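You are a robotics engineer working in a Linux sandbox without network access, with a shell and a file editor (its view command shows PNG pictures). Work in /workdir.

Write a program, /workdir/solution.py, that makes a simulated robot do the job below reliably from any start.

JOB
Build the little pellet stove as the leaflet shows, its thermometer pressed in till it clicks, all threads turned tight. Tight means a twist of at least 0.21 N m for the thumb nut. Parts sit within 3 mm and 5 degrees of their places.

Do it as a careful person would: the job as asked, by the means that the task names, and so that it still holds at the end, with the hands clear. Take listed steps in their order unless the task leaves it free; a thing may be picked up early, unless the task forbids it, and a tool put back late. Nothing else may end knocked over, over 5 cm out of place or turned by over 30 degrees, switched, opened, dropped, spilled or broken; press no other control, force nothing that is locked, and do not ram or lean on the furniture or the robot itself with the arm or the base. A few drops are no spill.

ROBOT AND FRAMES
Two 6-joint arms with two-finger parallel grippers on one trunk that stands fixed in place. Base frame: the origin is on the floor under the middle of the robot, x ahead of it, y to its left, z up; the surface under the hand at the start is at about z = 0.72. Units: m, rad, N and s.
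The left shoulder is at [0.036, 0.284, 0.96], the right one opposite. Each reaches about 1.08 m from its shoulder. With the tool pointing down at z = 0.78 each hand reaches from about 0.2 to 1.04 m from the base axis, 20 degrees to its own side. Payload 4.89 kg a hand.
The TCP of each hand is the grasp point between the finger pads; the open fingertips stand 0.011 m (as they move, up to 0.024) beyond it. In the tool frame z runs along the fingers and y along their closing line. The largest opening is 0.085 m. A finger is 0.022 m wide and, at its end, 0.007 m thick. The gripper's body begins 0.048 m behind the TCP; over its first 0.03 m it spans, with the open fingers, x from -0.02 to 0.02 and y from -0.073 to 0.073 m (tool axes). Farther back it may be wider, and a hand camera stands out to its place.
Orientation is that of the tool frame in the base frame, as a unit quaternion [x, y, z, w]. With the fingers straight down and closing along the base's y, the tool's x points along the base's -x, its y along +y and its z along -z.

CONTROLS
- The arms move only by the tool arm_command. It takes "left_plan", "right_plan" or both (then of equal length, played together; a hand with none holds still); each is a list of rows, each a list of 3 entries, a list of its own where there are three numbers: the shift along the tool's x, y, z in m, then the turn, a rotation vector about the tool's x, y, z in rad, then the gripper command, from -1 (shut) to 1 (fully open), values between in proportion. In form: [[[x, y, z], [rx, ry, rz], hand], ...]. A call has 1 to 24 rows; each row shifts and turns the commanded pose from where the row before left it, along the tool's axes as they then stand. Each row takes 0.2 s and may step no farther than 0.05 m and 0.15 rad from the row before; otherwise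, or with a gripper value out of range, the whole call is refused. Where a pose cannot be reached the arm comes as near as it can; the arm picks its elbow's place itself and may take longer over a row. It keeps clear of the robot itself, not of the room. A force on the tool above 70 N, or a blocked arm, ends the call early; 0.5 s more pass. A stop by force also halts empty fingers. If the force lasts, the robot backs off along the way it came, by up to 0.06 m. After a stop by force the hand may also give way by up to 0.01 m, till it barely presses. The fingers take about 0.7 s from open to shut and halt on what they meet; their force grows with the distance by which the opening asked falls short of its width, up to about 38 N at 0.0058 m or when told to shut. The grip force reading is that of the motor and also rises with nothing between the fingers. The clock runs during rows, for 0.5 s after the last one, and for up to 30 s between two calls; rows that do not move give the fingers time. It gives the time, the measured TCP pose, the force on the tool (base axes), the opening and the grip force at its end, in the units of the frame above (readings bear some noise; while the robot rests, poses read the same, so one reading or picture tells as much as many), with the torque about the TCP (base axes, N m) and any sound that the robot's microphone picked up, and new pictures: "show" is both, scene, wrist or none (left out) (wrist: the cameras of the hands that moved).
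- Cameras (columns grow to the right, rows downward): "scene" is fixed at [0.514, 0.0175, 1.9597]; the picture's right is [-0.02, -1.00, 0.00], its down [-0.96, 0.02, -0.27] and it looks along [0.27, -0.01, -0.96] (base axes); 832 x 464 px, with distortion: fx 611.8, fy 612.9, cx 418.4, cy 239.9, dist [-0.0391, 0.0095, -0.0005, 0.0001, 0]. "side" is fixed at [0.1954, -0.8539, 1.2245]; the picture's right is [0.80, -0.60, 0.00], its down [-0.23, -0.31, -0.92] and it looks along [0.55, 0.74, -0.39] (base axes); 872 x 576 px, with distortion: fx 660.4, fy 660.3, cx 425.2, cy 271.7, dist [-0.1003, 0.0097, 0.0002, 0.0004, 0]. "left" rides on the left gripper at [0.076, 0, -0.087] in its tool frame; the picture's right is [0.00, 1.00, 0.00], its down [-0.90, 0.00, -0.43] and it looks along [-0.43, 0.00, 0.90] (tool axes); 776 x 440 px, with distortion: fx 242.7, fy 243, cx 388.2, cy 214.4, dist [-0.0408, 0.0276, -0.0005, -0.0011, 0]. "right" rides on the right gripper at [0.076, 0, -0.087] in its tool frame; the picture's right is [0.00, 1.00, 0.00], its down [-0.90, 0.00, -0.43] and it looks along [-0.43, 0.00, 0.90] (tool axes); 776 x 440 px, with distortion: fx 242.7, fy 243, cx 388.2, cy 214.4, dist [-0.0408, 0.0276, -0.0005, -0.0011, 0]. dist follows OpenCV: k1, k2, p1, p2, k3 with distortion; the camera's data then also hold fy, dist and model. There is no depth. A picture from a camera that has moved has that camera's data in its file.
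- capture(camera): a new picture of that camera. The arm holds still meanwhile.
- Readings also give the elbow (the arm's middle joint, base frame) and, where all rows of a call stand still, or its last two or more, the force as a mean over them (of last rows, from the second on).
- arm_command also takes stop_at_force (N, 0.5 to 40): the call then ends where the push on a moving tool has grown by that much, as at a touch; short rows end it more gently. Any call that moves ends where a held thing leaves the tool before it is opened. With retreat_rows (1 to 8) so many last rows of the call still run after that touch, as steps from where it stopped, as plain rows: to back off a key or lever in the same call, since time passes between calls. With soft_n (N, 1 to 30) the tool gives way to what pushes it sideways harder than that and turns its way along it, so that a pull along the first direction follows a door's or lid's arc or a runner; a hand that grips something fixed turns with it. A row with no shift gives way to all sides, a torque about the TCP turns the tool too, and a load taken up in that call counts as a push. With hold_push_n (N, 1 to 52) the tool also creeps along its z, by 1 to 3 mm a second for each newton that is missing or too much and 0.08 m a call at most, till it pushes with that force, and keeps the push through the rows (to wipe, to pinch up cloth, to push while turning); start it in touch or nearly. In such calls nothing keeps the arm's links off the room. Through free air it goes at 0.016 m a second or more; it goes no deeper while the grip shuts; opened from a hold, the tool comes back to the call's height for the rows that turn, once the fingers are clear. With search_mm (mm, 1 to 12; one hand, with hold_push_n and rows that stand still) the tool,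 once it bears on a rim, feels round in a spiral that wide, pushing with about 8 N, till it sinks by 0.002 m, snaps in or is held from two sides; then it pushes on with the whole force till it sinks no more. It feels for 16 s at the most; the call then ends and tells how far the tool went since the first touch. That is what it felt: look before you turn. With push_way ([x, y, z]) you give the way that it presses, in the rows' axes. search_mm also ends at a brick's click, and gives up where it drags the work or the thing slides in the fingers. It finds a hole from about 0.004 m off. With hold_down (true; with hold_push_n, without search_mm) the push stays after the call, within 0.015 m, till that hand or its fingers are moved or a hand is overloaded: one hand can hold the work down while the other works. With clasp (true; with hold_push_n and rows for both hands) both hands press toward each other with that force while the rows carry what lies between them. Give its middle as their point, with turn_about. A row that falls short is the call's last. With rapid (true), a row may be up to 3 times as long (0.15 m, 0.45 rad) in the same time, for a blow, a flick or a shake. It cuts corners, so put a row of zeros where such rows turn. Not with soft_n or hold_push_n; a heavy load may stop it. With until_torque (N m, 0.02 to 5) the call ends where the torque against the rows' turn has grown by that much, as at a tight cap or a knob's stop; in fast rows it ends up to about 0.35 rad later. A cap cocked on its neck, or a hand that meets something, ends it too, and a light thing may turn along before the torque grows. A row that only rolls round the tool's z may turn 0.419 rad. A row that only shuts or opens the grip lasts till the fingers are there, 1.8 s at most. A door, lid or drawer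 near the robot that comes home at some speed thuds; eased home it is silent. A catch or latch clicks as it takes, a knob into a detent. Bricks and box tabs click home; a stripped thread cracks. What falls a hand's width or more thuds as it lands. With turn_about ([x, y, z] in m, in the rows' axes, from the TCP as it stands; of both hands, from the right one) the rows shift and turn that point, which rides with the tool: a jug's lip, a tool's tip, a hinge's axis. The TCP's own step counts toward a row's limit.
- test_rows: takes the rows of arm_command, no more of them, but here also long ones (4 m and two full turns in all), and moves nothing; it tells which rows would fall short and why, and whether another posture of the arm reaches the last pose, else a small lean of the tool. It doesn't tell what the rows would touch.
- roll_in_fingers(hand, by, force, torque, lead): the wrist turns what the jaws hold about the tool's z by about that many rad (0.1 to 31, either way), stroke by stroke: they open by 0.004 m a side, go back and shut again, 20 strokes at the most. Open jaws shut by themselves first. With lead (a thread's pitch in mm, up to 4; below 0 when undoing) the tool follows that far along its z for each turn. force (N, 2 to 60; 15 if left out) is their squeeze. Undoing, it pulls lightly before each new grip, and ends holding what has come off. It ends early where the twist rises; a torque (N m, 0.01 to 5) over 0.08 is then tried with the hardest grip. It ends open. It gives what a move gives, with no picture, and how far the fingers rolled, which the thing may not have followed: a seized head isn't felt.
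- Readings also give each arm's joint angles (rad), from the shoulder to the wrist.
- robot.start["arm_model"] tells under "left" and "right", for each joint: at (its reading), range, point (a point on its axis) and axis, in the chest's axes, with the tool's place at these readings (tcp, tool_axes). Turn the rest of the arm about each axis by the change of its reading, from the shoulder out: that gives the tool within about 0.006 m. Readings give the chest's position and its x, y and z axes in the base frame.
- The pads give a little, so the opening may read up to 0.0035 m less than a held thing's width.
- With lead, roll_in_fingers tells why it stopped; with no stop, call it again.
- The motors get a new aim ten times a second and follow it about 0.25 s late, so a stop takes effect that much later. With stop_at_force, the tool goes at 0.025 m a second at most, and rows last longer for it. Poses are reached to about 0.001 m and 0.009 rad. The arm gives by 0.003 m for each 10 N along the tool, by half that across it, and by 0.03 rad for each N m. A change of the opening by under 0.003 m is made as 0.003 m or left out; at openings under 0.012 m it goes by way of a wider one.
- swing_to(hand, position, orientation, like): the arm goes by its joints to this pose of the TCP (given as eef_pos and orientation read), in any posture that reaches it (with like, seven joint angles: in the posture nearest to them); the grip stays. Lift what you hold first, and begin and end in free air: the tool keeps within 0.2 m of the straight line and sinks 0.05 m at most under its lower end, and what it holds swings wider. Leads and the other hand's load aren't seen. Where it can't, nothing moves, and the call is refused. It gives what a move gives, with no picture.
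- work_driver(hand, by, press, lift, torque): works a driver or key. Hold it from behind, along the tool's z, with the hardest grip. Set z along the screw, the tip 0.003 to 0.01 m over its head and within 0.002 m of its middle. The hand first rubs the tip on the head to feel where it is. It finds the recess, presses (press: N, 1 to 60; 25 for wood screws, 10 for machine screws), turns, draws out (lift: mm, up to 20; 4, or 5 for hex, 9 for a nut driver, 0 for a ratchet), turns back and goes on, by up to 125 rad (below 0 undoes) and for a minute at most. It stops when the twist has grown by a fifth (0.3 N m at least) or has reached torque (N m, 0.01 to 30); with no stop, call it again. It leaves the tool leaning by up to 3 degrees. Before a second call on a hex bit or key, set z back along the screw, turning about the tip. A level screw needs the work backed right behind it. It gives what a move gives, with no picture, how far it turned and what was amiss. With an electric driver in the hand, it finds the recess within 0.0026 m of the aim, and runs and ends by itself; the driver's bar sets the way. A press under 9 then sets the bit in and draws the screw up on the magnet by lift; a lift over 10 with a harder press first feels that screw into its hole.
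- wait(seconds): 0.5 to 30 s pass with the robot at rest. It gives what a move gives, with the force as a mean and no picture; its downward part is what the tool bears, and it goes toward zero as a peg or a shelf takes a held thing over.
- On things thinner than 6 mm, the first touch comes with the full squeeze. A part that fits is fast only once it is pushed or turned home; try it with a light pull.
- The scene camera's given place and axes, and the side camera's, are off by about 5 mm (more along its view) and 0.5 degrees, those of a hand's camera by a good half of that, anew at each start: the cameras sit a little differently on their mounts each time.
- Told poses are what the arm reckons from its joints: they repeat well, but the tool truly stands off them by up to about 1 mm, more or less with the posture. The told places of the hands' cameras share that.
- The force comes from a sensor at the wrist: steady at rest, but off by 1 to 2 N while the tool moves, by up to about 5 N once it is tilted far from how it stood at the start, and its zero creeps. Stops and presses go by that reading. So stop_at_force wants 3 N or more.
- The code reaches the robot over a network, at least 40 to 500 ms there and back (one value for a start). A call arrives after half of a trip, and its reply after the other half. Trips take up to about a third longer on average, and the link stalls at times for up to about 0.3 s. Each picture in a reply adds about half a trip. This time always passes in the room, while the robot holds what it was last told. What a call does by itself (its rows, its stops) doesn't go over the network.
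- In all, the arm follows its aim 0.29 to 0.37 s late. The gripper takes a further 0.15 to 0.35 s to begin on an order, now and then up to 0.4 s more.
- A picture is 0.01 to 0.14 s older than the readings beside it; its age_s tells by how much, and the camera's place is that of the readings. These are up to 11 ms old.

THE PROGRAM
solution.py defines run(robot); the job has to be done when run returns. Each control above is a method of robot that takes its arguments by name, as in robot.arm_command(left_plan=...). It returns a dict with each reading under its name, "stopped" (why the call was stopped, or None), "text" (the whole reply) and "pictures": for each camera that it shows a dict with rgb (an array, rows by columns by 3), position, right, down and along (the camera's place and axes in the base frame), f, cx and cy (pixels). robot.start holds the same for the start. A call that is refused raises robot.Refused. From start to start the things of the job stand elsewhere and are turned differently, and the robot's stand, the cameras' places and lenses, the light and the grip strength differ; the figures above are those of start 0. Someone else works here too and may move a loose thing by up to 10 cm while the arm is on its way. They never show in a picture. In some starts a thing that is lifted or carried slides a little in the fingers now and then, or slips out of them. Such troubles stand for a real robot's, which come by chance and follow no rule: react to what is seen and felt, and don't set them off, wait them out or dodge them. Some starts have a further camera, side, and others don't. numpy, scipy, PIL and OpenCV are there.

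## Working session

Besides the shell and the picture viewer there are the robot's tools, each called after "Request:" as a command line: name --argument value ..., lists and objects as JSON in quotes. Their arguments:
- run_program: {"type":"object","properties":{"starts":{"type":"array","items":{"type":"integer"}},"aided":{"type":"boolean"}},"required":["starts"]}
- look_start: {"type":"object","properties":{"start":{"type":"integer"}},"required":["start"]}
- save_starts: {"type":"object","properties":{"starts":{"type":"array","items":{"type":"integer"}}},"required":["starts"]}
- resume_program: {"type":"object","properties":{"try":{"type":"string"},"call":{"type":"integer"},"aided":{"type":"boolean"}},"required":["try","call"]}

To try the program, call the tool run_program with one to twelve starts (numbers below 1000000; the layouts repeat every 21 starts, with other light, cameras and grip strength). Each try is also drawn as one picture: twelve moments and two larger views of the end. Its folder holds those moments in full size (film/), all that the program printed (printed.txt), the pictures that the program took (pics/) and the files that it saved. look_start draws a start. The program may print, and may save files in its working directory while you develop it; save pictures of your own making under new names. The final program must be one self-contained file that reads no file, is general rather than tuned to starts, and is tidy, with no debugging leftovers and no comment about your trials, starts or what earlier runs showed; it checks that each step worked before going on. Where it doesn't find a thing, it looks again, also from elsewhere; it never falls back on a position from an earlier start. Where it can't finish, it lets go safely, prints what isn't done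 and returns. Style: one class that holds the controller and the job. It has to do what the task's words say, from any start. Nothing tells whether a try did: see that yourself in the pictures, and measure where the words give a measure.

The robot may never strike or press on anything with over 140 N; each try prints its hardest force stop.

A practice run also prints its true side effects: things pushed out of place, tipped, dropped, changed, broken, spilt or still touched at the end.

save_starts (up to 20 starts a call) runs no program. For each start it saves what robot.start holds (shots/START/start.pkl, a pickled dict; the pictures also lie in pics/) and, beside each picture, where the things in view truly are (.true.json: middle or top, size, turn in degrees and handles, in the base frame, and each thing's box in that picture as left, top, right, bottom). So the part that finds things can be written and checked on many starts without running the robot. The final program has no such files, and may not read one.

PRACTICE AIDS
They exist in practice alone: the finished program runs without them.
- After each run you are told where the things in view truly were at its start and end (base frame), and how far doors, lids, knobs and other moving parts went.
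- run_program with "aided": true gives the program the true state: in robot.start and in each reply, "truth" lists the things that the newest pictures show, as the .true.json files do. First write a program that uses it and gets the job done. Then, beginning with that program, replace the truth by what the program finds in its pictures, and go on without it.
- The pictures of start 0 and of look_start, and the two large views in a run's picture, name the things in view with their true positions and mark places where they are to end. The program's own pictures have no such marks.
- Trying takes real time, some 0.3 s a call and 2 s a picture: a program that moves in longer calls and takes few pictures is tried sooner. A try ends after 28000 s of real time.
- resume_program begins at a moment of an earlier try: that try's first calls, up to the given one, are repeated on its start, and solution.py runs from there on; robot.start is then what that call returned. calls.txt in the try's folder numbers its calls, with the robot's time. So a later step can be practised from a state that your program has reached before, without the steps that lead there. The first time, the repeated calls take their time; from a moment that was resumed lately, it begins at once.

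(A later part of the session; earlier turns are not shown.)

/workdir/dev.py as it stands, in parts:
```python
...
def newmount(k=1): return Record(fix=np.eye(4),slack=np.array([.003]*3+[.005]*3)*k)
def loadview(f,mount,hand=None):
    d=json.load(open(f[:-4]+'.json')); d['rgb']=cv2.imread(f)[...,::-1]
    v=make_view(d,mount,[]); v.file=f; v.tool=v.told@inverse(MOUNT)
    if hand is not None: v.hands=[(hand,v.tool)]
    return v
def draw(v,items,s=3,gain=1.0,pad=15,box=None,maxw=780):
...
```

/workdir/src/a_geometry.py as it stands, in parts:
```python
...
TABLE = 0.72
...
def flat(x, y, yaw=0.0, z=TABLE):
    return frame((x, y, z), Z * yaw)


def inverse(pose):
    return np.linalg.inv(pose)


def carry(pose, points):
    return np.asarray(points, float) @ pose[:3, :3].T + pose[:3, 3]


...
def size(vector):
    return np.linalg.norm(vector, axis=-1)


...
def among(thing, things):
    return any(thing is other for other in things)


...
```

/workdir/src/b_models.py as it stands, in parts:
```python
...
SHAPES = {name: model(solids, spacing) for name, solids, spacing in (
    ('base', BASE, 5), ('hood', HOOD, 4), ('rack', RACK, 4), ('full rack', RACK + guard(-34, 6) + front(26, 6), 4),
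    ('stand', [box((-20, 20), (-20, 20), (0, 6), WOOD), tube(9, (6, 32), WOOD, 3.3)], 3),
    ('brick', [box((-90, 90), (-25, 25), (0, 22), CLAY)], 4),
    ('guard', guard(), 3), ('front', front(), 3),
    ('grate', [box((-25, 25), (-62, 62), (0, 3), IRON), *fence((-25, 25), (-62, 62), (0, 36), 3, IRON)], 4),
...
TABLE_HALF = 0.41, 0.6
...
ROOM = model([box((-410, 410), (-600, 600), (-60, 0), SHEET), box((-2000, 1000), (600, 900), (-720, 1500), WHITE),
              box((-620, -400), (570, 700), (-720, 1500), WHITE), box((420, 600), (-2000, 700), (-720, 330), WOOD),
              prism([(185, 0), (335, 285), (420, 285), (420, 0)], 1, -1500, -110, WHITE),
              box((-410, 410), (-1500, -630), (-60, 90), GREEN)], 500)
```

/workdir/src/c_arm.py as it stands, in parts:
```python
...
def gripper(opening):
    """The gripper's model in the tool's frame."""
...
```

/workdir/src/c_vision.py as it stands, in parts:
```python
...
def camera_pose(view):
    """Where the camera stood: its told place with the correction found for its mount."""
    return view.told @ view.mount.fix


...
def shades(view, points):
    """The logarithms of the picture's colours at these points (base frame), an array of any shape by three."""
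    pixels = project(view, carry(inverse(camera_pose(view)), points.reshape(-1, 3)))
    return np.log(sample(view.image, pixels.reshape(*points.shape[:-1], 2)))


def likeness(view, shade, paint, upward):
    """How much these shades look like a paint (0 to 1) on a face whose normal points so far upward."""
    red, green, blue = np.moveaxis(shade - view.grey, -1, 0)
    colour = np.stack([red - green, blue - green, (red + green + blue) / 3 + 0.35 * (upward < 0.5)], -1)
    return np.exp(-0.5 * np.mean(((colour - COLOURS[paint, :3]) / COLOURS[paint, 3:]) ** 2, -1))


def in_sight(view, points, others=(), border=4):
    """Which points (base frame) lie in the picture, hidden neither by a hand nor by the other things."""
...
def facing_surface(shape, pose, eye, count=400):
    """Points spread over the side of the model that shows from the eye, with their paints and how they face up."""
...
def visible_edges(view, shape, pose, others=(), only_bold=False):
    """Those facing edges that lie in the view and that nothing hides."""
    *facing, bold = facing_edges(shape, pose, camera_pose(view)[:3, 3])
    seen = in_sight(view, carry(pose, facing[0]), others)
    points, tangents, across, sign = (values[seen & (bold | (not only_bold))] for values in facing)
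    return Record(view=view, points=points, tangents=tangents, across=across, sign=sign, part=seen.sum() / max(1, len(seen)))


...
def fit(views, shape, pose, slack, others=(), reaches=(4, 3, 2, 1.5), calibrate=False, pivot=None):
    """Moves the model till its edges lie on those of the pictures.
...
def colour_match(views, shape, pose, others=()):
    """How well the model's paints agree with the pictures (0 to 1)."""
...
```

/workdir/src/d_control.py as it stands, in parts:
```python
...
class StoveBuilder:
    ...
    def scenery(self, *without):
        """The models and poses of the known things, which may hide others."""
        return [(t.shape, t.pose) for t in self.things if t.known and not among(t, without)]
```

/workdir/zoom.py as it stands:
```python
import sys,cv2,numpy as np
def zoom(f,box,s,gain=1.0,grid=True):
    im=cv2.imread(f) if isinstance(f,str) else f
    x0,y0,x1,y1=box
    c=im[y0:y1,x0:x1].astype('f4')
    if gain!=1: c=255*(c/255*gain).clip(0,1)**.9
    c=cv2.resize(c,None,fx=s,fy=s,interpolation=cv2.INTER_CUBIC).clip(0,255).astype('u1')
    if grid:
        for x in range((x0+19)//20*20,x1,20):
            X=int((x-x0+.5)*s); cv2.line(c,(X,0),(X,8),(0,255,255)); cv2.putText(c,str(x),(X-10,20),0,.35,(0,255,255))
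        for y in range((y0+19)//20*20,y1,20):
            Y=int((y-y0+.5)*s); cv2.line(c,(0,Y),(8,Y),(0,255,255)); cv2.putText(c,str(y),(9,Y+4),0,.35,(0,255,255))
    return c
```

```bash
cd /workdir && cat src/d_control.py src/e_find.py
```

```text
# ---------------------------------------------------------------- the robot at work

FAST, CARRYING, NEAR, FEELING, CREEPING = 0.045, 0.03, 0.012, 0.003, 0.001  # lengths of a row
STILL = [0, 0, 0]


class StoveBuilder:
    """The controller and the job. One hand works at a time; a setback in a step is raised as a RuntimeError."""

    def __init__(self, robot):
        self.robot = robot
        self.hand, self.load, self.in_hand = 'left', None, None
        self.opening = dict.fromkeys(SIDES, WIDEST)
        self.mounts = {camera: Record(fix=np.eye(4), slack=np.repeat((shift, turn), 3)) for camera, shift, turn
                       in (('left', 0.003, 0.005), ('right', 0.003, 0.005), ('scene', 0.006, 0.009))}
        self.things, self.table, self.base = [], None, None
        self.note(robot.start)
        self.middle = (self.tools['left'][:3, 3] + self.tools['right'][:3, 3]) / 2
        self.rests = {hand: self.rest_pose(hand, bearing(hand, self.tools[hand][:3, 3])[0]) for hand in SIDES}

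    # ------------------------------------------------------------ moving

    @property
    def tool(self):
        return self.tools[self.hand]

    def note(self, reply):
        """Keeps the readings of a reply."""
        self.reply = reply
        self.tools = {hand: frame(reply[f'{hand}_eef_pos'], Rotation.from_quat(reply[f'{hand}_orientation']).as_rotvec())
                      for hand in SIDES}
        self.width, self.force = reply[f'{self.hand}_gripper_width'], np.array(reply[f'{self.hand}_contact_force'])
        if self.load:
            self.load.pose = self.tool @ self.in_hand

    def grip_command(self):
        return 2 * self.opening[self.hand] / WIDEST - 1

    def play(self, rows, **options):
        """Plays rows on the working hand. Tells why it was stopped, if it was."""
        for first in range(0, len(rows), 24):
            self.note(self.robot.arm_command(**{f'{self.hand}_plan': rows[first:first + 24]}, **options))
            if self.load and self.width < self.held_width - 0.0025:
                lost, self.load = self.load, None
                lost.known = False
                raise RuntimeError(f'the {lost.name} slipped out of the fingers')
            if self.reply['stopped']:
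                return self.reply['stopped']
        return None

    def stand(self, rows=2, **options):
        return self.play([[STILL, STILL, self.grip_command()]] * rows, **options)

    def move(self, goal, step=NEAR, **options):
        """Goes straight to the goal. Tells why it was stopped, if it was."""
        if not posture(self.hand, goal):
            raise RuntimeError('a pose is out of reach')
        return self.play(rows_along([self.tool, goal], step, self.grip_command()), **options)

    def set_fingers(self, opening):
        self.opening[self.hand] = min(WIDEST, opening)
        self.stand(1)

    def release(self, opening):
        self.load = None
        self.set_fingers(opening)

    def clearance(self, hand, poses, opening, load=None, in_hand=None, without=()):
        """The least gap between the arm, with its load, and all else in these poses; -1 if one is out of reach."""
        points = gripper(round(opening, 3)).points
        if load:
            points = np.vstack([points, carry(in_hand, load.shape.points[::2])])
        arms = [arm_balls(hand, pose) for pose in poses]
        if any(arm is None for arm in arms):
            return -1.0
        balls = np.vstack(arms + [np.c_[carry(pose, points), np.zeros(len(points))] for pose in poses])
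        other = 'left' if hand == 'right' else 'right'
        idle = np.vstack([arm_balls(other, self.rests[other]), (*self.rests[other][:3, 3], 0.075), (0, 0, 0.9, 0.17)])
        outer = np.vstack([arm[9:] for arm in arms] + [(*pose[:3, 3], 0.075) for pose in poses])
        gap = np.min(size(outer[:, None, :3] - idle[:, :3]) - outer[:, 3:] - idle[:, 3])
        solids = [(t.shape, t.pose) for t in self.things if t is not load and t.known and not among(t, without)]
        for shape, pose in solids + ([] if self.table is None else [(ROOM, self.table)]):
            local = carry(inverse(pose), balls[:, :3])
            near = np.max(np.maximum(shape.low - local, local - shape.high), 1) < balls[:, 3] + 0.04
            if near.any():
                gap = min(gap, np.min(distance(shape, local[near]) - balls[near, 3]))
        return min(gap, 0.04)

    def route(self, goal):
        """The legs of a clear way to the goal: up, across above all that stands on the table, and down."""
        hand, opening = self.hand, max(self.width, self.opening[self.hand])
        gap = partial(self.clearance, hand, opening=opening, load=self.load, in_hand=self.in_hand)
        hanging = carry(self.in_hand, self.load.shape.points) if self.load else np.zeros((0, 3))
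        hanging = np.vstack([hanging, gripper(WIDEST).points, HAND_BALLS[0, :3] + 0.03 * X])
        ends = self.tool, goal
        needs = [min(0.015, gap([end])) - 0.003 for end in ends]
        if apart(*ends) < 0.04 and angle_between(*ends) < 0.4 and gap(line(*ends)) > min(needs):
            return [line(*ends)]
        for level, ahead in product(TABLE + np.array([0.14, 0.19, 0.24, 0.29, 0.34]), (0, 0.06, 0.14, 0.24)):
            tops = [drawn_in(hand, shifted(end, Z * max(0, level - carry(end, hanging)[:, 2].min()))) for end in ends]
            inner = [shifted(top, unit((self.rests[hand] - top)[:3, 3] * (1, 1, 0)) * ahead) for top in tops]
            up, down = (line(end, top) + line(top, via)[1:] for end, top, via in zip(ends, tops, inner))
            if gap(up) > needs[0] and gap(down) > needs[1]:
                for laps in (0, 1, -1):
                    across = arc(hand, *inner, laps)
                    if gap(across) > min(0.025, gap(inner) - 0.003) > 0.004:
                        return [up + across + down[::-1]]
        raise RuntimeError('there is no clear way')

    def travel(self, goal):
        step = CARRYING if self.load else FAST
        if self.play([row for leg in self.route(goal) for row in rows_along(leg, step, self.grip_command())]):
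            raise RuntimeError('the arm was stopped on its way')

    @staticmethod
    def rest_pose(hand, heading):
        return flat(*shoulder(hand)[:2], heading, 1.08) @ frame(X * 0.29, Z * 0.45 * SIDES[hand]) @ DOWN

    def rest(self):
        """Takes the working hand out of the way."""
        self.opening[self.hand] = WIDEST if self.width > 0.06 else self.opening[self.hand]
        if size(self.tool[:3, 3] - self.rests[self.hand][:3, 3]) > 0.02:
            self.travel(self.rests[self.hand])

    def use(self, hand):
        if hand != self.hand:
            self.rest()
            self.hand = hand
            self.note(self.reply)

    # ------------------------------------------------------------ looking

    def view_of(self, camera, picture):
        hands = [camera] if camera in SIDES else SIDES
        view = make_view(picture, self.mounts[camera], [
            (gripper(round(min(WIDEST, self.reply[f'{hand}_gripper_width']), 3)), self.tools[hand]) for hand in hands])
        area, half = (flat(*self.middle[:2]), (0.3, 0.3)) if self.table is None else (self.table, TABLE_HALF)
        ground = carry(area, np.random.default_rng(0).uniform(-1, 1, (6000, 3)) * (*half, 0))
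        ground = ground[in_sight(view, ground)]
        bare = ground[in_sight(view, ground, self.scenery())]
        ground = bare if len(bare) > 30 else ground
        view.grey = np.median(shades(view, ground) if len(ground) else np.log(view.image).reshape(-1, 3), 0)
        return view

    def look(self):
        """A picture of the working hand's camera, taken at rest."""
        self.stand(show='wrist')
        return self.view_of(self.hand, self.reply['pictures'][self.hand])

    def overview(self):
        self.rest()
        return self.view_of('scene', self.robot.capture(camera='scene')['pictures']['scene'])

    def scenery(self, *without):
        """The models and poses of the known things, which may hide others."""
        return [(t.shape, t.pose) for t in self.things if t.known and not among(t, without)]

    def hands_for(self, point):
        return sorted(SIDES, key=lambda hand: bearing(hand, point)[1] - 0.1 * (hand == self.hand))

    def look_at(self, point, reach, hands=None, roll=0.0):
        """Brings a hand's camera to this distance from the point and takes a picture; None if no hand can."""
        hands = hands or self.hands_for(point)
        for lean, hand, turn in product(np.radians(np.arange(0, 61, 15)), hands, (0, 0.5, -0.5)):
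            heading = bearing(hand, point)[0] + 0.15 * SIDES[hand] + turn
            pose = frame(turn=Z * heading) @ frame(turn=Y * -lean) @ frame(turn=Z * roll) @ DOWN
            pose[:3, 3] = point - pose[:3, :3] @ (LENS + reach * np.array([-0.17, 0, 0.985]))
            if self.clearance(hand, [pose], WIDEST) > 0.025:
                self.use(hand)
                self.opening[hand] = WIDEST
                self.travel(pose)
                return self.look()
        return None

    def rate(self, thing, view, pose):
        """Fits a loose thing to a view from this pose on. Gives the pose and how surely the thing is there (0 to 1)."""
        spins = thing.name in ROUND and lean_of(pose) < 0.3
        slack = 0.006, 0.006, 0.0005, 0, 0.05 * (thing.name in PLATE_PLACES), 0 if spins else 0.06
        others = self.scenery(thing)
        pose, share = fit([view], thing.shape, pose, slack, others, (5, 4, 3, 2, 1.5))
        shown = visible_edges(view, thing.shape, pose, others).part
        return pose, share * colour_match([view], thing.shape, pose, others) * min(1.0, shown / 0.35)

    def is_vacant(self, thing, pose):
        """Whether no other known thing is where this one would be."""
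        own = footprint(thing.shape, [pose], 0)
        racked = thing.name in (*PLATE_PLACES, 'rack')
        others = [footprint(t.shape, [t.pose], 0) for t in self.things
                  if t is not thing and t.known and not (racked and t.name in (*PLATE_PLACES, 'rack'))]
        return all(overlap(own, other) < 0.3 * min(cv2.contourArea(own), cv2.contourArea(other)) for other in others)

    def find(self, thing, view, area, half, rests=(np.eye(4),), swing=np.pi, guesses=()):
        """Searches an area of the view for a thing, turned by swing at most. Tells whether it is there."""
        poses = list(guesses)
        for rest in rests:
            sides = LIKE_SIDES.get(thing.name, 1) if lean_of(rest) < 0.3 else 1
            steps = int(min(swing, np.pi / sides) / 0.07) if sides < 24 else 0
            proposed = propose(view, thing.shape, rest, np.arange(-steps, steps + 1) * 0.07, area, half)
            poses += islice((pose for pose in islice(proposed, 60) if self.is_vacant(thing, pose)), 4)
        rated = [self.rate(thing, view, pose) for pose in poses]
        pose, sureness = max((r for r in rated if self.is_vacant(thing, r[0])), key=lambda r: r[1], default=(None, 0))
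        LOG(f'  find {thing.name} {sureness:.2f} of', np.round([r[1] for r in rated], 2), POSE(pose), TRUE(thing.name, pose)) #D
        if sureness > 0.4:
            thing.pose, thing.known = pose, True
        return sureness > 0.4

    def find_near(self, thing, view):
        """Finds a thing at or near its last place, and brings the places of its neighbours up to date."""
        area = ground_of(thing.pose)
        rests = [inverse(area) @ thing.pose]
        found = (self.find(thing, view, area, (0.025, 0.025), rests, 0.15, [thing.pose])
                 or self.find(thing, view, area, (0.13, 0.13), rests))
        for other in self.things:
            if other is not thing and other.known and not other.seated and apart(other.pose, area) < 0.2:
                pose, sureness = self.rate(other, view, other.pose)
                other.pose = pose if sureness > 0.55 else other.pose
        return found

    def search(self, thing, view=None):
        """Looks for a thing all over the table: from above, then with the hands' cameras."""
        thing.known = False
        area, half = (flat(*self.middle[:2]), (0.6, 0.6)) if self.table is None else (self.table, TABLE_HALF)
        if self.find(thing, view or self.overview(), area, half):
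            return
        spots = carry(area, [(x, y, 0.03) for x in (-0.28, -0.05, 0.2) for y in (-0.42, -0.14, 0.14, 0.42)])
        for spot in sorted(spots, key=lambda spot: size(spot - thing.pose[:3, 3])):
            view = self.look_at(spot, 0.33)
            if view and self.find(thing, view, flat(*spot[:2], yaw_of(area)), (0.2, 0.22)):
                return
        raise RuntimeError(f'the {thing.name} is nowhere to be seen')

    def add(self, name, pose=None):
        thing = Record(name=name, shape=SHAPES[name], known=pose is not None, seated=False,
                       pose=flat(*self.middle[:2]) if pose is None else pose)
        self.things.append(thing)
        return thing

    def find_table(self, view):
        """Fits the table's outline round the base, and picks resting places for the hands that keep off the wall."""
        self.table, share = fit([view], TOP, ground_of(self.base.pose), (0.03, 0.03, 0, 0, 0, 0.05), self.scenery(),
                                (12, 9, 6, 4, 3, 2))
        LOG('table', POSE(inverse(self.base.pose) @ self.table), round(share, 2)) #D
        for hand in SIDES:
            poses = (self.rest_pose(hand, heading * SIDES[hand]) for heading in np.arange(-0.3, -1.2, -0.15))
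            self.rests[hand] = next((p for p in poses if self.clearance(hand, [p], WIDEST) > 0.035), self.rests[hand])

    def survey(self):
        """Finds the base, the table and all the parts."""
        for hand in SIDES:
            self.use(hand)
            self.rest()
        view = self.overview()
        self.base = self.add('base')
        self.search(self.base, view)
        self.find_table(view)
        for hand in SIDES:
            self.hand = hand
            self.note(self.reply)
            self.rest()
        seen = self.base.pose
        self.find_base()
        self.base.seated = True
        view.mount.fix = inverse(view.told) @ self.base.pose @ inverse(seen) @ camera_pose(view)
        fit([view], self.base.shape, self.base.pose, np.zeros(6), reaches=(3, 2, 1.5), calibrate=True)
        self.find_table(view)
        view = self.overview()
        missing = []
        for name in ('hood', 'full rack', *['brick'] * 4, 'grate', 'hopper', 'nut', 'nut', 'stand', 'lid', 'thermometer',
                     'cowl', 'chimney'):
            if not self.find(self.add(name), view, self.table, TABLE_HALF):
                missing.append(self.things[-1])
        for thing in missing:
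            self.search(thing, view)
        rack = self.named('full rack')[0]
        rack.name, rack.shape = 'rack', SHAPES['rack']
        for name, place in PLATE_PLACES.items():
            self.add(name, rack.pose @ place)

    def named(self, name):
        return [thing for thing in self.things if thing.name == name]

    def find_base(self):
        for reach in (0.27, 0.33):
            view = self.look_at(carry(self.base.pose, (0, 0, 0.03)), reach)
            if view and self.find_near(self.base, view):
                return
        raise RuntimeError('the base does not show where it should be')

    def calibrate(self, hand):
        """Finds how a hand's camera truly sits, from pictures of the base with the hand turned to all sides."""
        middle = carry(self.base.pose, (0, 0, 0.03))
        views = [self.look_at(middle, reach, [hand], roll) for reach, roll in ((0.2, 1.9), (0.3, 0.6), (0.2, -0.6), (0.27, -1.9))]
        views = [view for view in views if view]
        if len(views) > 2:
            pose, share = fit(views, self.base.shape, self.base.pose, (0.01, 0.01, 0, 0, 0, 0.05), self.scenery(self.base),
                              (9, 7, 5, 4, 3, 2, 1.5, 1.5), calibrate=True)
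            LOG('calibrated', hand, len(views), round(share, 2), POSE(self.mounts[hand].fix), POSE(pose)) #D
            self.base.pose = pose
```

```bash
cd /workdir && cat src/f_job.py src/z_dev.py build.py tmp/z1.py dev.py
```

```text
    # ------------------------------------------------------------ planning

    def opening_for(self, hand, thing, pose, grasp, margins, least):
        """The widest of these openings with which the hand comes clear to a grasp of the thing at this pose."""
        tool = pose @ grasp.pose
        way = [tool @ frame(Z * -back) for back in np.linspace(0, BACK, 4)] + [shifted(tool, Z * LIFT)]
        for opening in np.minimum(WIDEST, grasp.width + np.array(margins)):
            if self.clearance(hand, way, opening, without=[thing]) > least:
                return opening
        return None

    def pickings(self, thing, pose, most_lean):
        """The ways to take a thing that lies at this pose, the easiest first."""
        ways = []
        for hand, grasp in product(SIDES, grasps(thing.name)):
            arm = grasp.lean <= most_lean and posture(hand, pose @ grasp.pose)
            if arm:
                ways.append((grasp.cost + arm.strain + 0.3 * bearing(hand, pose[:3, 3])[1], hand, grasp))
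        for _, hand, grasp in sorted(ways, key=lambda way: way[0]):
            arm = arm_balls(hand, pose @ grasp.pose)
            if np.min(distance(thing.shape, carry(inverse(pose), arm[:, :3])) - arm[:, 3]) > 0.003:
                yield hand, grasp

    def plan(self, thing, goals, pose=None, most_lean=9.0, above=0.04, look_ahead=False):
        """A hand, a grasp and one of the goals, such that the thing can be taken and put there; None if there is none."""
        pose = thing.pose if pose is None else pose
        for hand, grasp in self.pickings(thing, pose, most_lean):
            arms = [(posture(hand, shifted(goal @ grasp.pose, Z * above)), goal) for goal in goals]
            ends = [goal for arm, goal in sorted((a for a in arms if a[0] and a[0].strain < 0.4), key=lambda a: a[0].strain)]
            opening = ends and self.opening_for(hand, thing, pose, grasp, (0.03, 0.018, 0.01), 0.002)
            for goal in ends if opening else ():
                if look_ahead or self.opening_for(hand, thing, goal, grasp, (RELEASE,), 0.0005):
                    return Record(hand=hand, grasp=grasp, opening=opening, goal=goal)
        return None

    @staticmethod
    def alike(name, pose):
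        """The poses in which the part looks just as in this one."""
        sides = LIKE_SIDES.get(name, 1)
        return [pose @ frame(turn=Z * 2 * np.pi * k / sides) for k in range(sides)]

    # ------------------------------------------------------------ handling

    def take(self, thing, make_plan):
        """Grips a thing as make_plan says, following it if it has been moved. Gives the plan; None if there is none."""
        for _ in range(8):
            if not thing.known:
                self.search(thing)
            plan, expected = make_plan(), thing.pose
            if not plan:
                return None
            LOG('take', thing.name, plan.hand, 'lean', round(np.degrees(plan.grasp.lean)), 'open', round(plan.opening, 3)) #D
            self.use(plan.hand)
            self.opening[self.hand] = plan.opening
            self.travel(thing.pose @ plan.grasp.pose @ frame(Z * -BACK))
            if not self.find_near(thing, self.look()):
                thing.known = False
            elif (apart(thing.pose, expected) < 0.012 and angle_between(thing.pose, expected) < 0.12
                  and self.opening_for(self.hand, thing, thing.pose, plan.grasp, [plan.opening - plan.grasp.width], 0.001)
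                  and self.close_on(thing, plan.grasp)):
                return plan
        raise RuntimeError(f'the {thing.name} could not be gripped')

    def close_on(self, thing, grasp):
        """Goes in to the grasp and shuts the fingers. If the thing isn't there, backs out again."""
        opening, tool = self.opening[self.hand], thing.pose @ grasp.pose
        self.move(tool @ frame(Z * -0.04))
        if not self.move(tool, 0.005, stop_at_force=8):
            pose, sureness = self.rate(thing, self.look(), thing.pose)
            LOG('  last look', round(sureness, 2), POSE(inverse(thing.pose) @ pose), 'tool', POSE(inverse(tool) @ self.tool)) #D
            if sureness > 0.25 and apart(pose, thing.pose) < 0.004:
                self.set_fingers(0.0)
                LOG('  width', self.width) #D
                if abs(self.width - grasp.width) < 0.0028:
                    slide = carry(inverse(self.tool), tool[:3, 3]) * (1, 0, 1)
                    self.load, self.in_hand, self.held_width = thing, frame(slide) @ inverse(grasp.pose), self.width
                    return True
                self.set_fingers(opening)
        LOG('  backing out', self.reply['stopped']) #D
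        self.move(tool @ frame(Z * -BACK))
        return False

    def lift(self):
        self.move(shifted(self.tool, self.load.pose[:3, 2] * LIFT), 0.006)

    def check_hold(self, view):
        """Finds how the load truly sits between the fingers."""
        load, pivot = self.load, self.tool @ frame(Z * (fingertip(self.width) - 0.008))
        slack = 0.003, 0.0005, 0.003, 0.005, 0.05, 0.005
        pose, share = fit([view], load.shape, load.pose, slack, (), (6, 4, 3, 2, 1.5), pivot=pivot)
        LOG('  hold', round(share, 2), POSE(inverse(pivot) @ pose @ inverse(load.pose) @ pivot), 'F', self.force) #D
        if share > 0.3:
            load.pose, self.in_hand = pose, inverse(self.tool) @ pose

    def back_off(self):
        self.move(drawn_in(self.hand, self.tool @ frame(Z * -BACK)))

    def put_down(self, goal):
        """Sets the load on the table."""
        thing = self.load
        self.travel(shifted(goal, Z * 0.03) @ inverse(self.in_hand))
        self.check_hold(self.look())
        self.move(shifted(goal, Z * 0.004) @ inverse(self.in_hand), 0.005, stop_at_force=6)
        self.move(shifted(goal, Z * -0.004) @ inverse(self.in_hand), CREEPING, stop_at_force=4)
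        self.release(self.held_width + 0.012)
        thing.pose = goal
        self.back_off()
        thing.known = self.find_near(thing, self.look())

    def park(self, thing, is_handy, keep_clear=()):
        """Moves a part to the nearest free spot from which it can be fitted."""
        def make_plan():
            taken = [footprint(t.shape, [t.pose], 0.035) for t in self.things if t is not thing and t.known]
            spots = carry(self.table, [(x, y, 0) for x in np.arange(-0.36, 0.2, 0.03) for y in np.arange(-0.54, 0.55, 0.03)])
            turns = [0] if thing.name in ROUND else np.radians([0, 30, -30, 60, -60, 90, -90, 120, -120, 150, -150, 180])
            for spot, turn in product(sorted(spots, key=lambda spot: size(spot - thing.pose[:3, 3])), turns):
                pose = flat(*spot[:2], yaw_of(thing.pose) + turn)
                own = footprint(thing.shape, [pose], 0)
                inside = np.all(abs(carry(inverse(self.table), np.c_[own[:, 0], 0 * own[:, 0, 0]])[:, :2]) < np.add(TABLE_HALF, -0.04))
                if inside and not any(overlap(own, other) for other in (*taken, *keep_clear)) and is_handy(pose):
                    plan = self.plan(thing, self.alike(thing.name, pose))
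                    if plan:
                        return plan
            return None

        plan = self.take(thing, make_plan)
        if not plan:
            raise RuntimeError(f'the {thing.name} is out of reach')
        LOG('park', thing.name, POSE(plan.goal)) #D
        self.lift()
        self.put_down(plan.goal)

    # ------------------------------------------------------------ the base

    def is_handy(self, thing, base_pose, pose):
        """Whether a part at this pose can be taken upright and brought to its places on a base at that pose."""
        goals = [self.alike(thing.name, base_pose @ step.place) for step in STEPS if step.name == thing.name]
        return all(self.plan(thing, each, pose, 0.0, look_ahead=True) for each in goals)

    def work_place(self):
        """The place nearest to the base's own where upright hands reach every seat, and the parts in the way there."""
        home, options = self.base.pose, []
        loose = [t for t in self.things if t is not self.base]
        takers = {t.name: {hand for hand in SIDES if all(bearing(hand, o.pose[:3, 3])[1] < 1.08 for o in self.named(t.name))}
                  for t in loose}
        for length, angle in product(np.arange(0, 0.3, 0.015), np.radians(np.arange(-20, 21, 5))):
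            pose = home @ frame((-length * np.cos(angle), length * np.sin(angle), 0))
            cost = length + 0.05 * abs(angle)
            for step in STEPS:
                tool = pose @ step.place @ frame(Z * (step.above + SHAPES[step.name].high[2]))
                hands = {hand for hand in SIDES if (arm := posture(hand, tool @ DOWN)) and arm.elbow > 0.45}
                cost += 0 if hands & takers[step.name] else 0.15 if hands else 1
            blockers = []
            for thing in loose if length else ():
                fixed = thing.name in ('stand', 'rack', 'hood', *PLATE_PLACES)
                if overlap(footprint(self.base.shape, [home, pose], 0.008 if fixed else 0.025), footprint(thing.shape, [thing.pose], 0)):
                    cost += 9 if fixed else 0.2 if thing.name == 'thermometer' else 0.06
                    blockers.append(thing)
            options.append((cost, pose, blockers))
        cost, pose, blockers = min(options, key=lambda option: option[0])
        LOG('work place', round(cost, 2), POSE(pose), [t.name for t in blockers]) #D
        return pose, blockers

    def draw_near(self):
        """Draws the base toward the robot if some seat is beyond the reach of an upright hand."""
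        goal, blockers = self.work_place()
        if apart(goal, self.base.pose) < 0.005:
            return
        lane = footprint(self.base.shape, [self.base.pose, goal], 0.045)
        for thing in blockers:
            self.park(thing, partial(self.is_handy, thing, goal), [lane])
        plan = self.take(self.base, lambda: self.plan(self.base, [goal], most_lean=0.3, look_ahead=True))
        if not plan:
            raise RuntimeError('the base is out of reach')
        self.move(goal @ inverse(self.in_hand), 0.006)
        LOG('  dragged', self.force, self.reply['stopped']) #D
        self.release(plan.opening)
        self.back_off()
        self.find_base()

    def push_back(self, home):
        """Pushes the stove back to where the base stood, with both fingertips on the front edge of its plate."""
        for _ in range(4):
            way = carry(inverse(home), self.base.pose[:3, 3])[:2]
            if way[0] > -0.006:
                break
            offset = np.clip(-0.14 * way[1] / way[0], -0.055, 0.055)
            tips = frame((-0.147, offset, 0.0245), Y * -0.6) @ DOWN @ frame((0.011, 0, -fingertip(WIDEST)))
            start, end = self.base.pose @ frame(X * -0.02) @ tips, home @ tips
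            hand = next((h for h in self.hands_for(end[:3, 3]) if posture(h, end) and self.clearance(h, [start], WIDEST) > 0.004), None)
            if not hand:
                raise RuntimeError('no hand gets behind the stove to push it back')
            self.use(hand)
            self.opening[hand] = WIDEST
            self.travel(start @ frame(Z * -0.04))
            self.move(start, 0.005, stop_at_force=8)
            self.move(end, 0.005)
            LOG('  pushed', self.force, self.reply['stopped']) #D
            self.move_stove(self.base, ground_of(self.tool @ inverse(tips)))
            self.back_off()
            self.find_stove()
        LOG('back', POSE(inverse(home) @ self.base.pose)) #D

    def move_stove(self, part, pose):
        """Notes a new pose of a part of the stove, which the others share."""
        change = pose @ inverse(part.pose)
        for thing in self.things:
            if thing.seated:
                thing.pose = change @ thing.pose

    def find_stove(self):
        self.find_base()



import pickle, time, os, json
np.set_printoptions(precision=3, suppress=True, linewidth=200)
DEV = Record(robot=None, calls=0, truth=[], t0=time.time(), log=None)
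NAMES = {'fire brick': 'brick', 'flame guard': 'guard', 'stove front': 'front', 'fire grate': 'grate', 'stove hood': 'hood', 'chimney pipe': 'chimney', 'rain cowl': 'cowl', 'pellet hopper': 'hopper', 'hopper lid': 'lid', 'thumb nut': 'nut', 'stove thermometer': 'thermometer', 'thermometer block': 'stand'}
def LOG(*a):
    if DEV.log is None: DEV.log = open('log.txt', 'a', buffering=1)
    print(f'[{DEV.calls}]', *a, file=DEV.log)
def POSE(p):
    return '-' if p is None else '(%.1f %.1f %.1f | %.2f %.2f %.2f)' % (*(p[:3, 3] * 1e3), *np.degrees(turn_of(p)))
def TRUE(name, pose):
    c = [t for t in DEV.truth if NAMES.get(t['name']) == name]
    if not c or pose is None: return ''
    sh = SHAPES[name]; mid = carry(pose, (sh.low + sh.high) / 2 + Z * 0.005 * (name == 'cowl'))
    t = min(c, key=lambda t: size(mid - t['centre']))
    return 'err %s tilt %s yaw %s' % (((mid - t['centre']) * 1e3).round(1), t['tilt'], t['yaw'])
class Counting:
    def __init__(s, r): s.r = r; s.start = r.start; DEV.truth = r.start.get('truth', [])
    def __getattr__(s, n):
        f = getattr(s.r, n)
        def g(**k):
            DEV.calls += 1; out = f(**k); DEV.truth = out.get('truth') or DEV.truth
            if n != 'capture' and (out.get('stopped') or 'sound' in out.get('text', '').lower() or n != 'arm_command'):
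                LOG('   *', n, {a: b for a, b in k.items() if 'plan' not in a}, out.get('stopped'), [l for l in out['text'].splitlines() if not l.startswith(('left_', 'right_', 'chest', 'time'))][:4])
            return out
        return g
def SAVE(b, tag):
    d = {k: v for k, v in b.__dict__.items() if k not in ('robot', 'reply')}
    pickle.dump((DEV.calls, d), open(f'state_{DEV.calls}.pkl', 'wb')); LOG('== checkpoint', tag, 't', b.reply['time'], 'real', round(time.time() - DEV.t0))
def LOAD(robot, path):
    b = StoveBuilder(Counting(robot)); DEV.calls, d = pickle.load(open(path, 'rb')); b.__dict__.update(d); b.note(robot.start)
    for t in b.things: t.shape = SHAPES[t.name]
    return b
import sys,glob,re
src=''.join(open(f).read() for f in sorted(glob.glob('/workdir/src/[a-y]*.py')))
if sys.argv[1:]==['final']:
    out=''.join(l for l in src.splitlines(True) if not l.rstrip().endswith('#D'))
else:
    out=src+open('/workdir/src/z_dev.py').read()+'\n'+(open(sys.argv[1]).read() if sys.argv[1:] else '')
open('/workdir/solution.py','w').write(out); compile(out,'solution.py','exec'); print(len(out.splitlines()),'lines')
def run(robot):
    b = StoveBuilder(Counting(robot))
    b.survey(); SAVE(b, 'survey'); home = b.home = b.base.pose
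    b.draw_near(); SAVE(b, 'near')
    for h in SIDES: b.calibrate(h)
    SAVE(b, 'calibrated')
    b.push_back(home); b.rest()
import glob,json,os,sys,pickle,time
exec(''.join(open(f).read() for f in sorted(glob.glob('/workdir/src/[a-c]*.py'))))
from mont import mont
from zoom import zoom
np.set_printoptions(precision=4,suppress=True,linewidth=160)
MOUNT=frame((.076,0,-.0865)); MOUNT[:3,:3]=np.array([[0,1,0],[-.9029,0,-.4299],[-.4299,0,.9029]]).T
def newmount(k=1): return Record(fix=np.eye(4),slack=np.array([.003]*3+[.005]*3)*k)
def loadview(f,mount,hand=None):
    d=json.load(open(f[:-4]+'.json')); d['rgb']=cv2.imread(f)[...,::-1]
    v=make_view(d,mount,[]); v.file=f; v.tool=v.told@inverse(MOUNT)
    if hand is not None: v.hands=[(hand,v.tool)]
    return v
def draw(v,items,s=3,gain=1.0,pad=15,box=None,maxw=780):
    im=cv2.imread(v.file) if hasattr(v,'file') else (v.image-12).clip(0,255).astype('u1')[...,::-1]
    E=[(visible_edges(v,sh,p),p) for sh,p in items]; E=[(e,edge_pixels(e,p)[0]) for e,p in E if len(e.points)]
    if box is None:
        if not E: return im[:50,:50]
        A=np.vstack([p for e,p in E]); box=[*np.maximum(A.min(0)-pad,0).astype(int),*np.minimum(A.max(0)+pad,im.shape[1::-1]).astype(int)]
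    s=min(s,maxw/(box[2]-box[0]),maxw*.75/(box[3]-box[1]))
    c=np.ascontiguousarray(zoom(im,box,s,gain,False))
    for e,P in E:
        for p,sg in zip(P,e.sign):
            q=(p-box[:2]+.5)*s-.5; cv2.circle(c,tuple((q*8).astype(int)),6,(0,255,0) if sg else (0,255,255),-1,cv2.LINE_AA,3)
    return c
def fitdims(build,P,names,groups,mounts,iters=(4,3,3,2,2,1.5,1.5),prior=3.):
    """groups: list of dict(views,pose,slack); P in mm"""
    P=dict(P); P0=dict(P)
    for reach in iters:
        sh=build(P); J=[];r=[];w=[]
        dsh=[]
        for n in names:
            for eps in(1e-3,-1e-3):
                s2=build({**P,n:P[n]+eps})
                if len(s2.points)==len(sh.points): break
            dsh.append((s2,eps))
        N=len(names)+6*len(groups)+6*len(mounts)
        for gi,g in enumerate(groups):
            for v in g['views']:
                e=visible_edges(v,sh,g['pose'],g.get('others',()))
                if len(e.points)<5: continue
                eye=carry(inverse(g['pose']),camera_pose(v)[:3,3]); allp=outline_points(sh,eye)[0]
                from scipy.spatial import cKDTree
                idx=cKDTree(allp).query(e.points)[1]
                f,nm,cl=match_edges(e,g['pose'],reach)
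                def m(pts,pose,cam): return np.sum((project(v,carry(inverse(cam)@pose,pts))-f)*nm,1)
                cam=camera_pose(v); m0=m(e.points,g['pose'],cam); j=np.zeros((len(m0),N))
                for k,(s2,eps) in enumerate(dsh):
                    p2=outline_points(s2,eye)[0]
                    if len(p2)==len(allp): j[:,k]=(m(p2[idx],g['pose'],cam)-m0)/eps
                for k in range(6):
                    d=np.eye(6)[k]*1e-5; D=frame(d[:3],d[3:])
                    j[:,len(names)+6*gi+k]=(m(e.points,g['pose']@D,cam)-m0)/1e-5
                    for mi,mo in enumerate(mounts):
                        if mo is v.mount: j[:,len(names)+6*len(groups)+6*mi+k]=(m(e.points,g['pose'],cam@D)-m0)/1e-5
                J.append(j);r.append(m0);w.append(cl)
        J=np.vstack(J);r=np.concatenate(r);cl=np.concatenate(w)
        sp=np.concatenate([[prior]*len(names)]+[np.array(g['slack'])+1e-9 for g in groups]+[m.slack for m in mounts])
        x0=np.concatenate([[P[n]-P0[n] for n in names],np.zeros(6*len(groups))]+[np.r_[m.fix[:3,3],turn_of(m.fix)] for m in mounts])
        st=np.zeros(N)
        for _ in range(6):
            l=r+J@st; w=cl/(1+(l/(.35*reach))**2)**2; H=(J.T*w)@J+np.diag(sp**-2.); st=-np.linalg.solve(H,(J.T*w)@r+x0/sp**2)
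        for k,n in enumerate(names): P[n]+=st[k]
        for gi,g in enumerate(groups): g['pose']=g['pose']@frame(*st[len(names)+6*gi:][:6].reshape(2,3))
        for mi,mo in enumerate(mounts): mo.fix=mo.fix@frame(*st[len(names)+6*len(groups)+6*mi:][:6].reshape(2,3))
    l=r+J@st; sd=np.sqrt(np.diag(np.linalg.inv(H)))
    print('n',len(r),'share',np.mean(cl*(abs(l)<1)).round(3),'mad',np.median(abs(l[cl>.5])).round(3))
    print(', '.join(f'{n}={P[n]:.2f}'+('?' if sd[k]>.4 else '') for k,n in enumerate(names)))
    for g in groups: print('pose',g['pose'][:3,3],np.degrees(turn_of(g['pose'])).round(2))
    for m in mounts: print('mount',(m.fix[:3,3]*1e3).round(2),np.degrees(turn_of(m.fix)).round(2))
    return P
hand_model=gripper
```

View /workdir/runs/009_start0/pics/010_right.png

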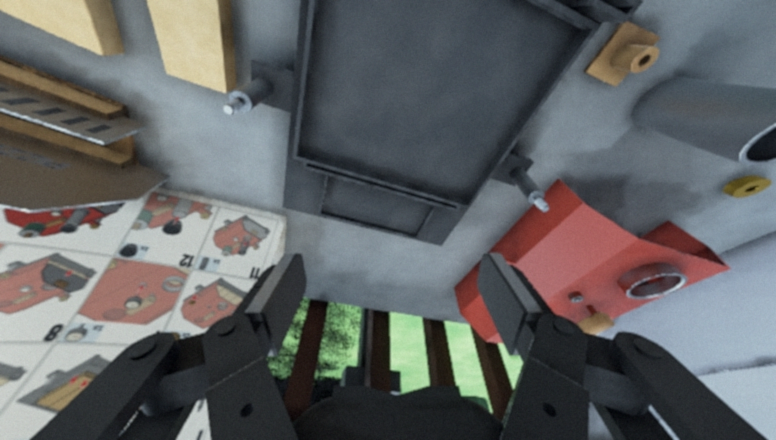

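```bash
cd /workdir && cat > tmp/t1.py <<'E'
exec(open('dev.py').read())
for f in ('010','013'):
    v=loadview(f'runs/009_start0/pics/{f}_right.png',newmount(),gripper(0.085))
    pose=flat(.8838,.0303,np.radians(-.27))
    tab=pose
    ground=carry(tab,np.random.default_rng(0).uniform(-1,1,(6000,3))*(.41,.6,0)); ground=ground[in_sight(v,ground,[(SHAPES['base'],pose)])]
    v.grey=np.median(shades(v,ground),0)
    p,share=fit([v],SHAPES['base'],pose,(.006,.006,.0005,0,0,.06),(),(5,4,3,2,1.5))
    print(share,colour_match([v],SHAPES['base'],p),visible_edges(v,SHAPES['base'],p).part, np.exp(v.grey))
    pts,pa,up=facing_surface(SHAPES['base'],p,camera_pose(v)[:3,3]); s=shades(v,carry(p,pts))-v.grey
    print(np.median(s,0), np.percentile(s.mean(1),[10,25,50,75,90]))
    cv2.imwrite(f'tmp/o{f}.png',draw(v,[(SHAPES['base'],p)]))
E
python3 tmp/t1.py; cat mont.py
```

```text
0.702010629718569 0.44281605751829944 0.7785016286644951 [133.9197 125.9412 131.8683]
[-0.5706 -0.4101 -0.3682] [-0.8512 -0.6298 -0.4512 -0.3776 -0.338 ]
0.6455676335727063 0.5325409601345401 0.891566265060241 [125.4874 121.4731 125.5291]
[-0.5952 -0.4596 -0.4167] [-0.8389 -0.6653 -0.4889 -0.4031 -0.3611]
import sys,cv2,numpy as np
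def mont(files,out,cols=2,scale=1.0,crop=None):
    ims=[]
    for f in files:
        im=cv2.imread(f) if isinstance(f,str) else f
        if im is None: continue
        if crop: im=im[crop[1]:crop[3],crop[0]:crop[2]]
        im=cv2.resize(im,None,fx=scale,fy=scale,interpolation=cv2.INTER_CUBIC if scale>1 else cv2.INTER_AREA)
        if isinstance(f,str): cv2.putText(im,f[-28:],(3,14),0,0.45,(0,255,255),1)
        ims.append(im)
    h=max(i.shape[0] for i in ims); w=max(i.shape[1] for i in ims)
    rows=(len(ims)+cols-1)//cols
    M=np.zeros((rows*h,cols*w,3),np.uint8)
    for k,i in enumerate(ims): M[(k//cols)*h:(k//cols)*h+i.shape[0],(k%cols)*w:(k%cols)*w+i.shape[1]]=i
    cv2.imwrite(out,M)
if __name__=='__main__':
    out=sys.argv[1]; cols=int(sys.argv[2]); sc=float(sys.argv[3]); fs=sys.argv[4:]
    crop=None
    if ',' in fs[0]: crop=[int(x) for x in fs[0].split(',')]; fs=fs[1:]
    mont(fs,out,cols,sc,crop)
```

```bash
cd /workdir && python3 - <<'E'
import re
p='src/c_vision.py'; s=open(p).read()
s=s.replace('''def likeness(view, shade, paint, upward):''','''def commonest(shade):
    """The middle of the densest cluster among these shades."""
    spots = np.c_[shade[:, [0, 2]] - shade[:, 1:2], shade.mean(1) / 5]
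    near = size(spots[:, None] - spots[None]) < 0.045
    return np.median(shade[near[near.sum(1).argmax()]], 0)


def likeness(view, shade, paint, upward):''')
open(p,'w').write(s)
p='src/d_control.py'; s=open(p).read()
old=s[s.index("        area, half = (flat(*self.middle[:2]), (0.3, 0.3))"):s.index("        return view\n")]
new='''        area, half = (flat(*self.middle[:2]), (0.3, 0.3)) if self.table is None else (self.table, TABLE_HALF)
        eye = camera_pose(view)
        rays = np.c_[np.random.default_rng(0).uniform(-1, 1, (1200, 2)) * view.centre / view.focal, np.ones(1200)] @ eye[:3, :3].T
        ground = eye[:3, 3] + rays * (TABLE - eye[2, 3]) / rays[:, 2:]
        ground = ground[in_sight(view, ground)]
        bare = np.all(abs(carry(inverse(area), ground)[:, :2]) < half, 1) & in_sight(view, ground, self.scenery())
        view.grey = commonest(shades(view, ground[bare] if bare.sum() > 20 else ground))
'''
s=s.replace(old,new)
open(p,'w').write(s)
E
cat > tmp/t1.py <<'E'
exec(open('dev.py').read())
for f in ('010','013'):
    view=v=loadview(f'runs/009_start0/pics/{f}_right.png',newmount(),gripper(0.085))
    pose=flat(.8838,.0303,np.radians(-.27))
    eye = camera_pose(view)
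    rays = np.c_[np.random.default_rng(0).uniform(-1, 1, (1200, 2)) * view.centre / view.focal, np.ones(1200)] @ eye[:3, :3].T
    ground = eye[:3, 3] + rays * (TABLE - eye[2, 3]) / rays[:, 2:]
    ground = ground[in_sight(view, ground)]
    bare = np.all(abs(carry(inverse(pose), ground)[:, :2]) < TABLE_HALF, 1) & in_sight(view, ground, [(SHAPES['base'],pose)])
    view.grey = commonest(shades(view, ground[bare] if bare.sum() > 20 else ground))
    p,share=fit([v],SHAPES['base'],pose,(.006,.006,.0005,0,0,.06),(),(5,4,3,2,1.5))
    print(bare.sum(),share,colour_match([v],SHAPES['base'],p),visible_edges(v,SHAPES['base'],p).part, np.exp(v.grey))
    pts,pa,up=facing_surface(SHAPES['base'],p,camera_pose(v)[:3,3]); s=shades(v,carry(p,pts))-v.grey
    print(np.median(s,0), np.percentile(s.mean(1),[10,25,50,75,90]))
E
python3 tmp/t1.py; python3 build.py tmp/z1.py
```

```text
483 0.702010629718569 0.9071162676904593 0.7785016286644951 [133.7379 145.2452 155.0805]
[-0.5693 -0.5527 -0.5304] [-0.9524 -0.7309 -0.5524 -0.4787 -0.4392]
497 0.6455676335727063 0.9185107274824604 0.891566265060241 [125.3951 137.5648 146.6553]
[-0.5944 -0.584  -0.5722] [-0.932  -0.7583 -0.582  -0.4962 -0.4541]
1265 lines
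```

```bash
cd /workdir && python3 - <<'E'
p='src/d_control.py'; s=open(p).read()
s=s.replace("& in_sight(view, ground, self.scenery())\n        view.grey","& in_sight(view, ground, self.scenery() + self.room())\n        view.grey")
s=s.replace('''        solids = [(t.shape, t.pose) for t in self.things if t is not load and t.known and not among(t, without)]
        for shape, pose in solids + ([] if self.table is None else [(ROOM, self.table)]):
''','''        for shape, pose in self.scenery(load, *without) + self.room():
''')
s=s.rstrip('\n')+'''

    def room(self):
        return [] if self.table is None else [(ROOM, self.table)]

'''
open(p,'w').write(s)
E
python3 build.py tmp/z1.py
```

```text
1267 lines
```

Request:
run_program --starts '[0]' --aided true

```text
start 0: the program ran to its end; ended at 360 s after 129 calls; force stops 0; side effects: none; picture: runs/010_start0/film.png
truly, at the start (base frame, m): fire brick middle [0.817, -0.173, 0.731], turned -90.0 degrees; fire brick middle [0.819, -0.257, 0.731], turned -96.0 degrees; fire brick middle [0.817, -0.333, 0.731], turned -90.0 degrees; fire brick middle [0.775, -0.4, 0.731], turned -91.0 degrees; flame guard middle [0.965, -0.328, 0.752], turned -98.0 degrees; stove front middle [1.017, -0.336, 0.775], turned -98.0 degrees; fire grate middle [0.871, -0.491, 0.738], turned 14.0 degrees; stove hood middle [1.024, 0.36, 0.786], turned -91.0 degrees; chimney pipe middle [0.774, 0.281, 0.77], turned -75.0 degrees; rain cowl middle [0.687, 0.485, 0.742], turned -160.0 degrees; pellet hopper middle [0.639, 0.254, 0.748], turned -155.0 degrees; hopper lid middle [0.595, 0.08, 0.734], turned -39.0 degrees; thumb nut middle [0.691, -0.022, 0.727], turned 91.0 degrees; thumb nut middle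 [0.817, 0.477, 0.727], turned -96.0 degrees; stove thermometer middle [0.603, 0.377, 0.738], turned 145.0 degrees; thermometer block middle [0.757, 0.2, 0.736], turned -90.0 degrees
truly, at the end (base frame, m): fire brick middle [0.611, -0.225, 0.731], turned -150.0 degrees; fire brick middle [0.819, -0.257, 0.731], turned -96.0 degrees; fire brick middle [0.817, -0.333, 0.731], turned -90.0 degrees; fire brick middle [0.775, -0.4, 0.731], turned -91.0 degrees; flame guard middle [0.965, -0.328, 0.752], turned -98.0 degrees; stove front middle [1.017, -0.336, 0.775], turned -98.0 degrees; fire grate middle [0.871, -0.491, 0.738], turned 14.0 degrees; stove hood middle [1.024, 0.36, 0.786], turned -91.0 degrees; chimney pipe middle [0.774, 0.281, 0.77], turned -75.0 degrees; rain cowl middle [0.687, 0.485, 0.742], turned -160.0 degrees; pellet hopper middle [0.639, 0.254, 0.748], turned -155.0 degrees; hopper lid middle [0.553, 0.288, 0.734], turned -24.0 degrees; thumb nut middle [0.554, 0.197, 0.727], turned 120.0 degrees; thumb nut middle [0.817, 0.477, 0.727], turned -96.0 degrees; stove thermometer middle [0.603, 0.377, 0.738], turned 145.0 degrees
```

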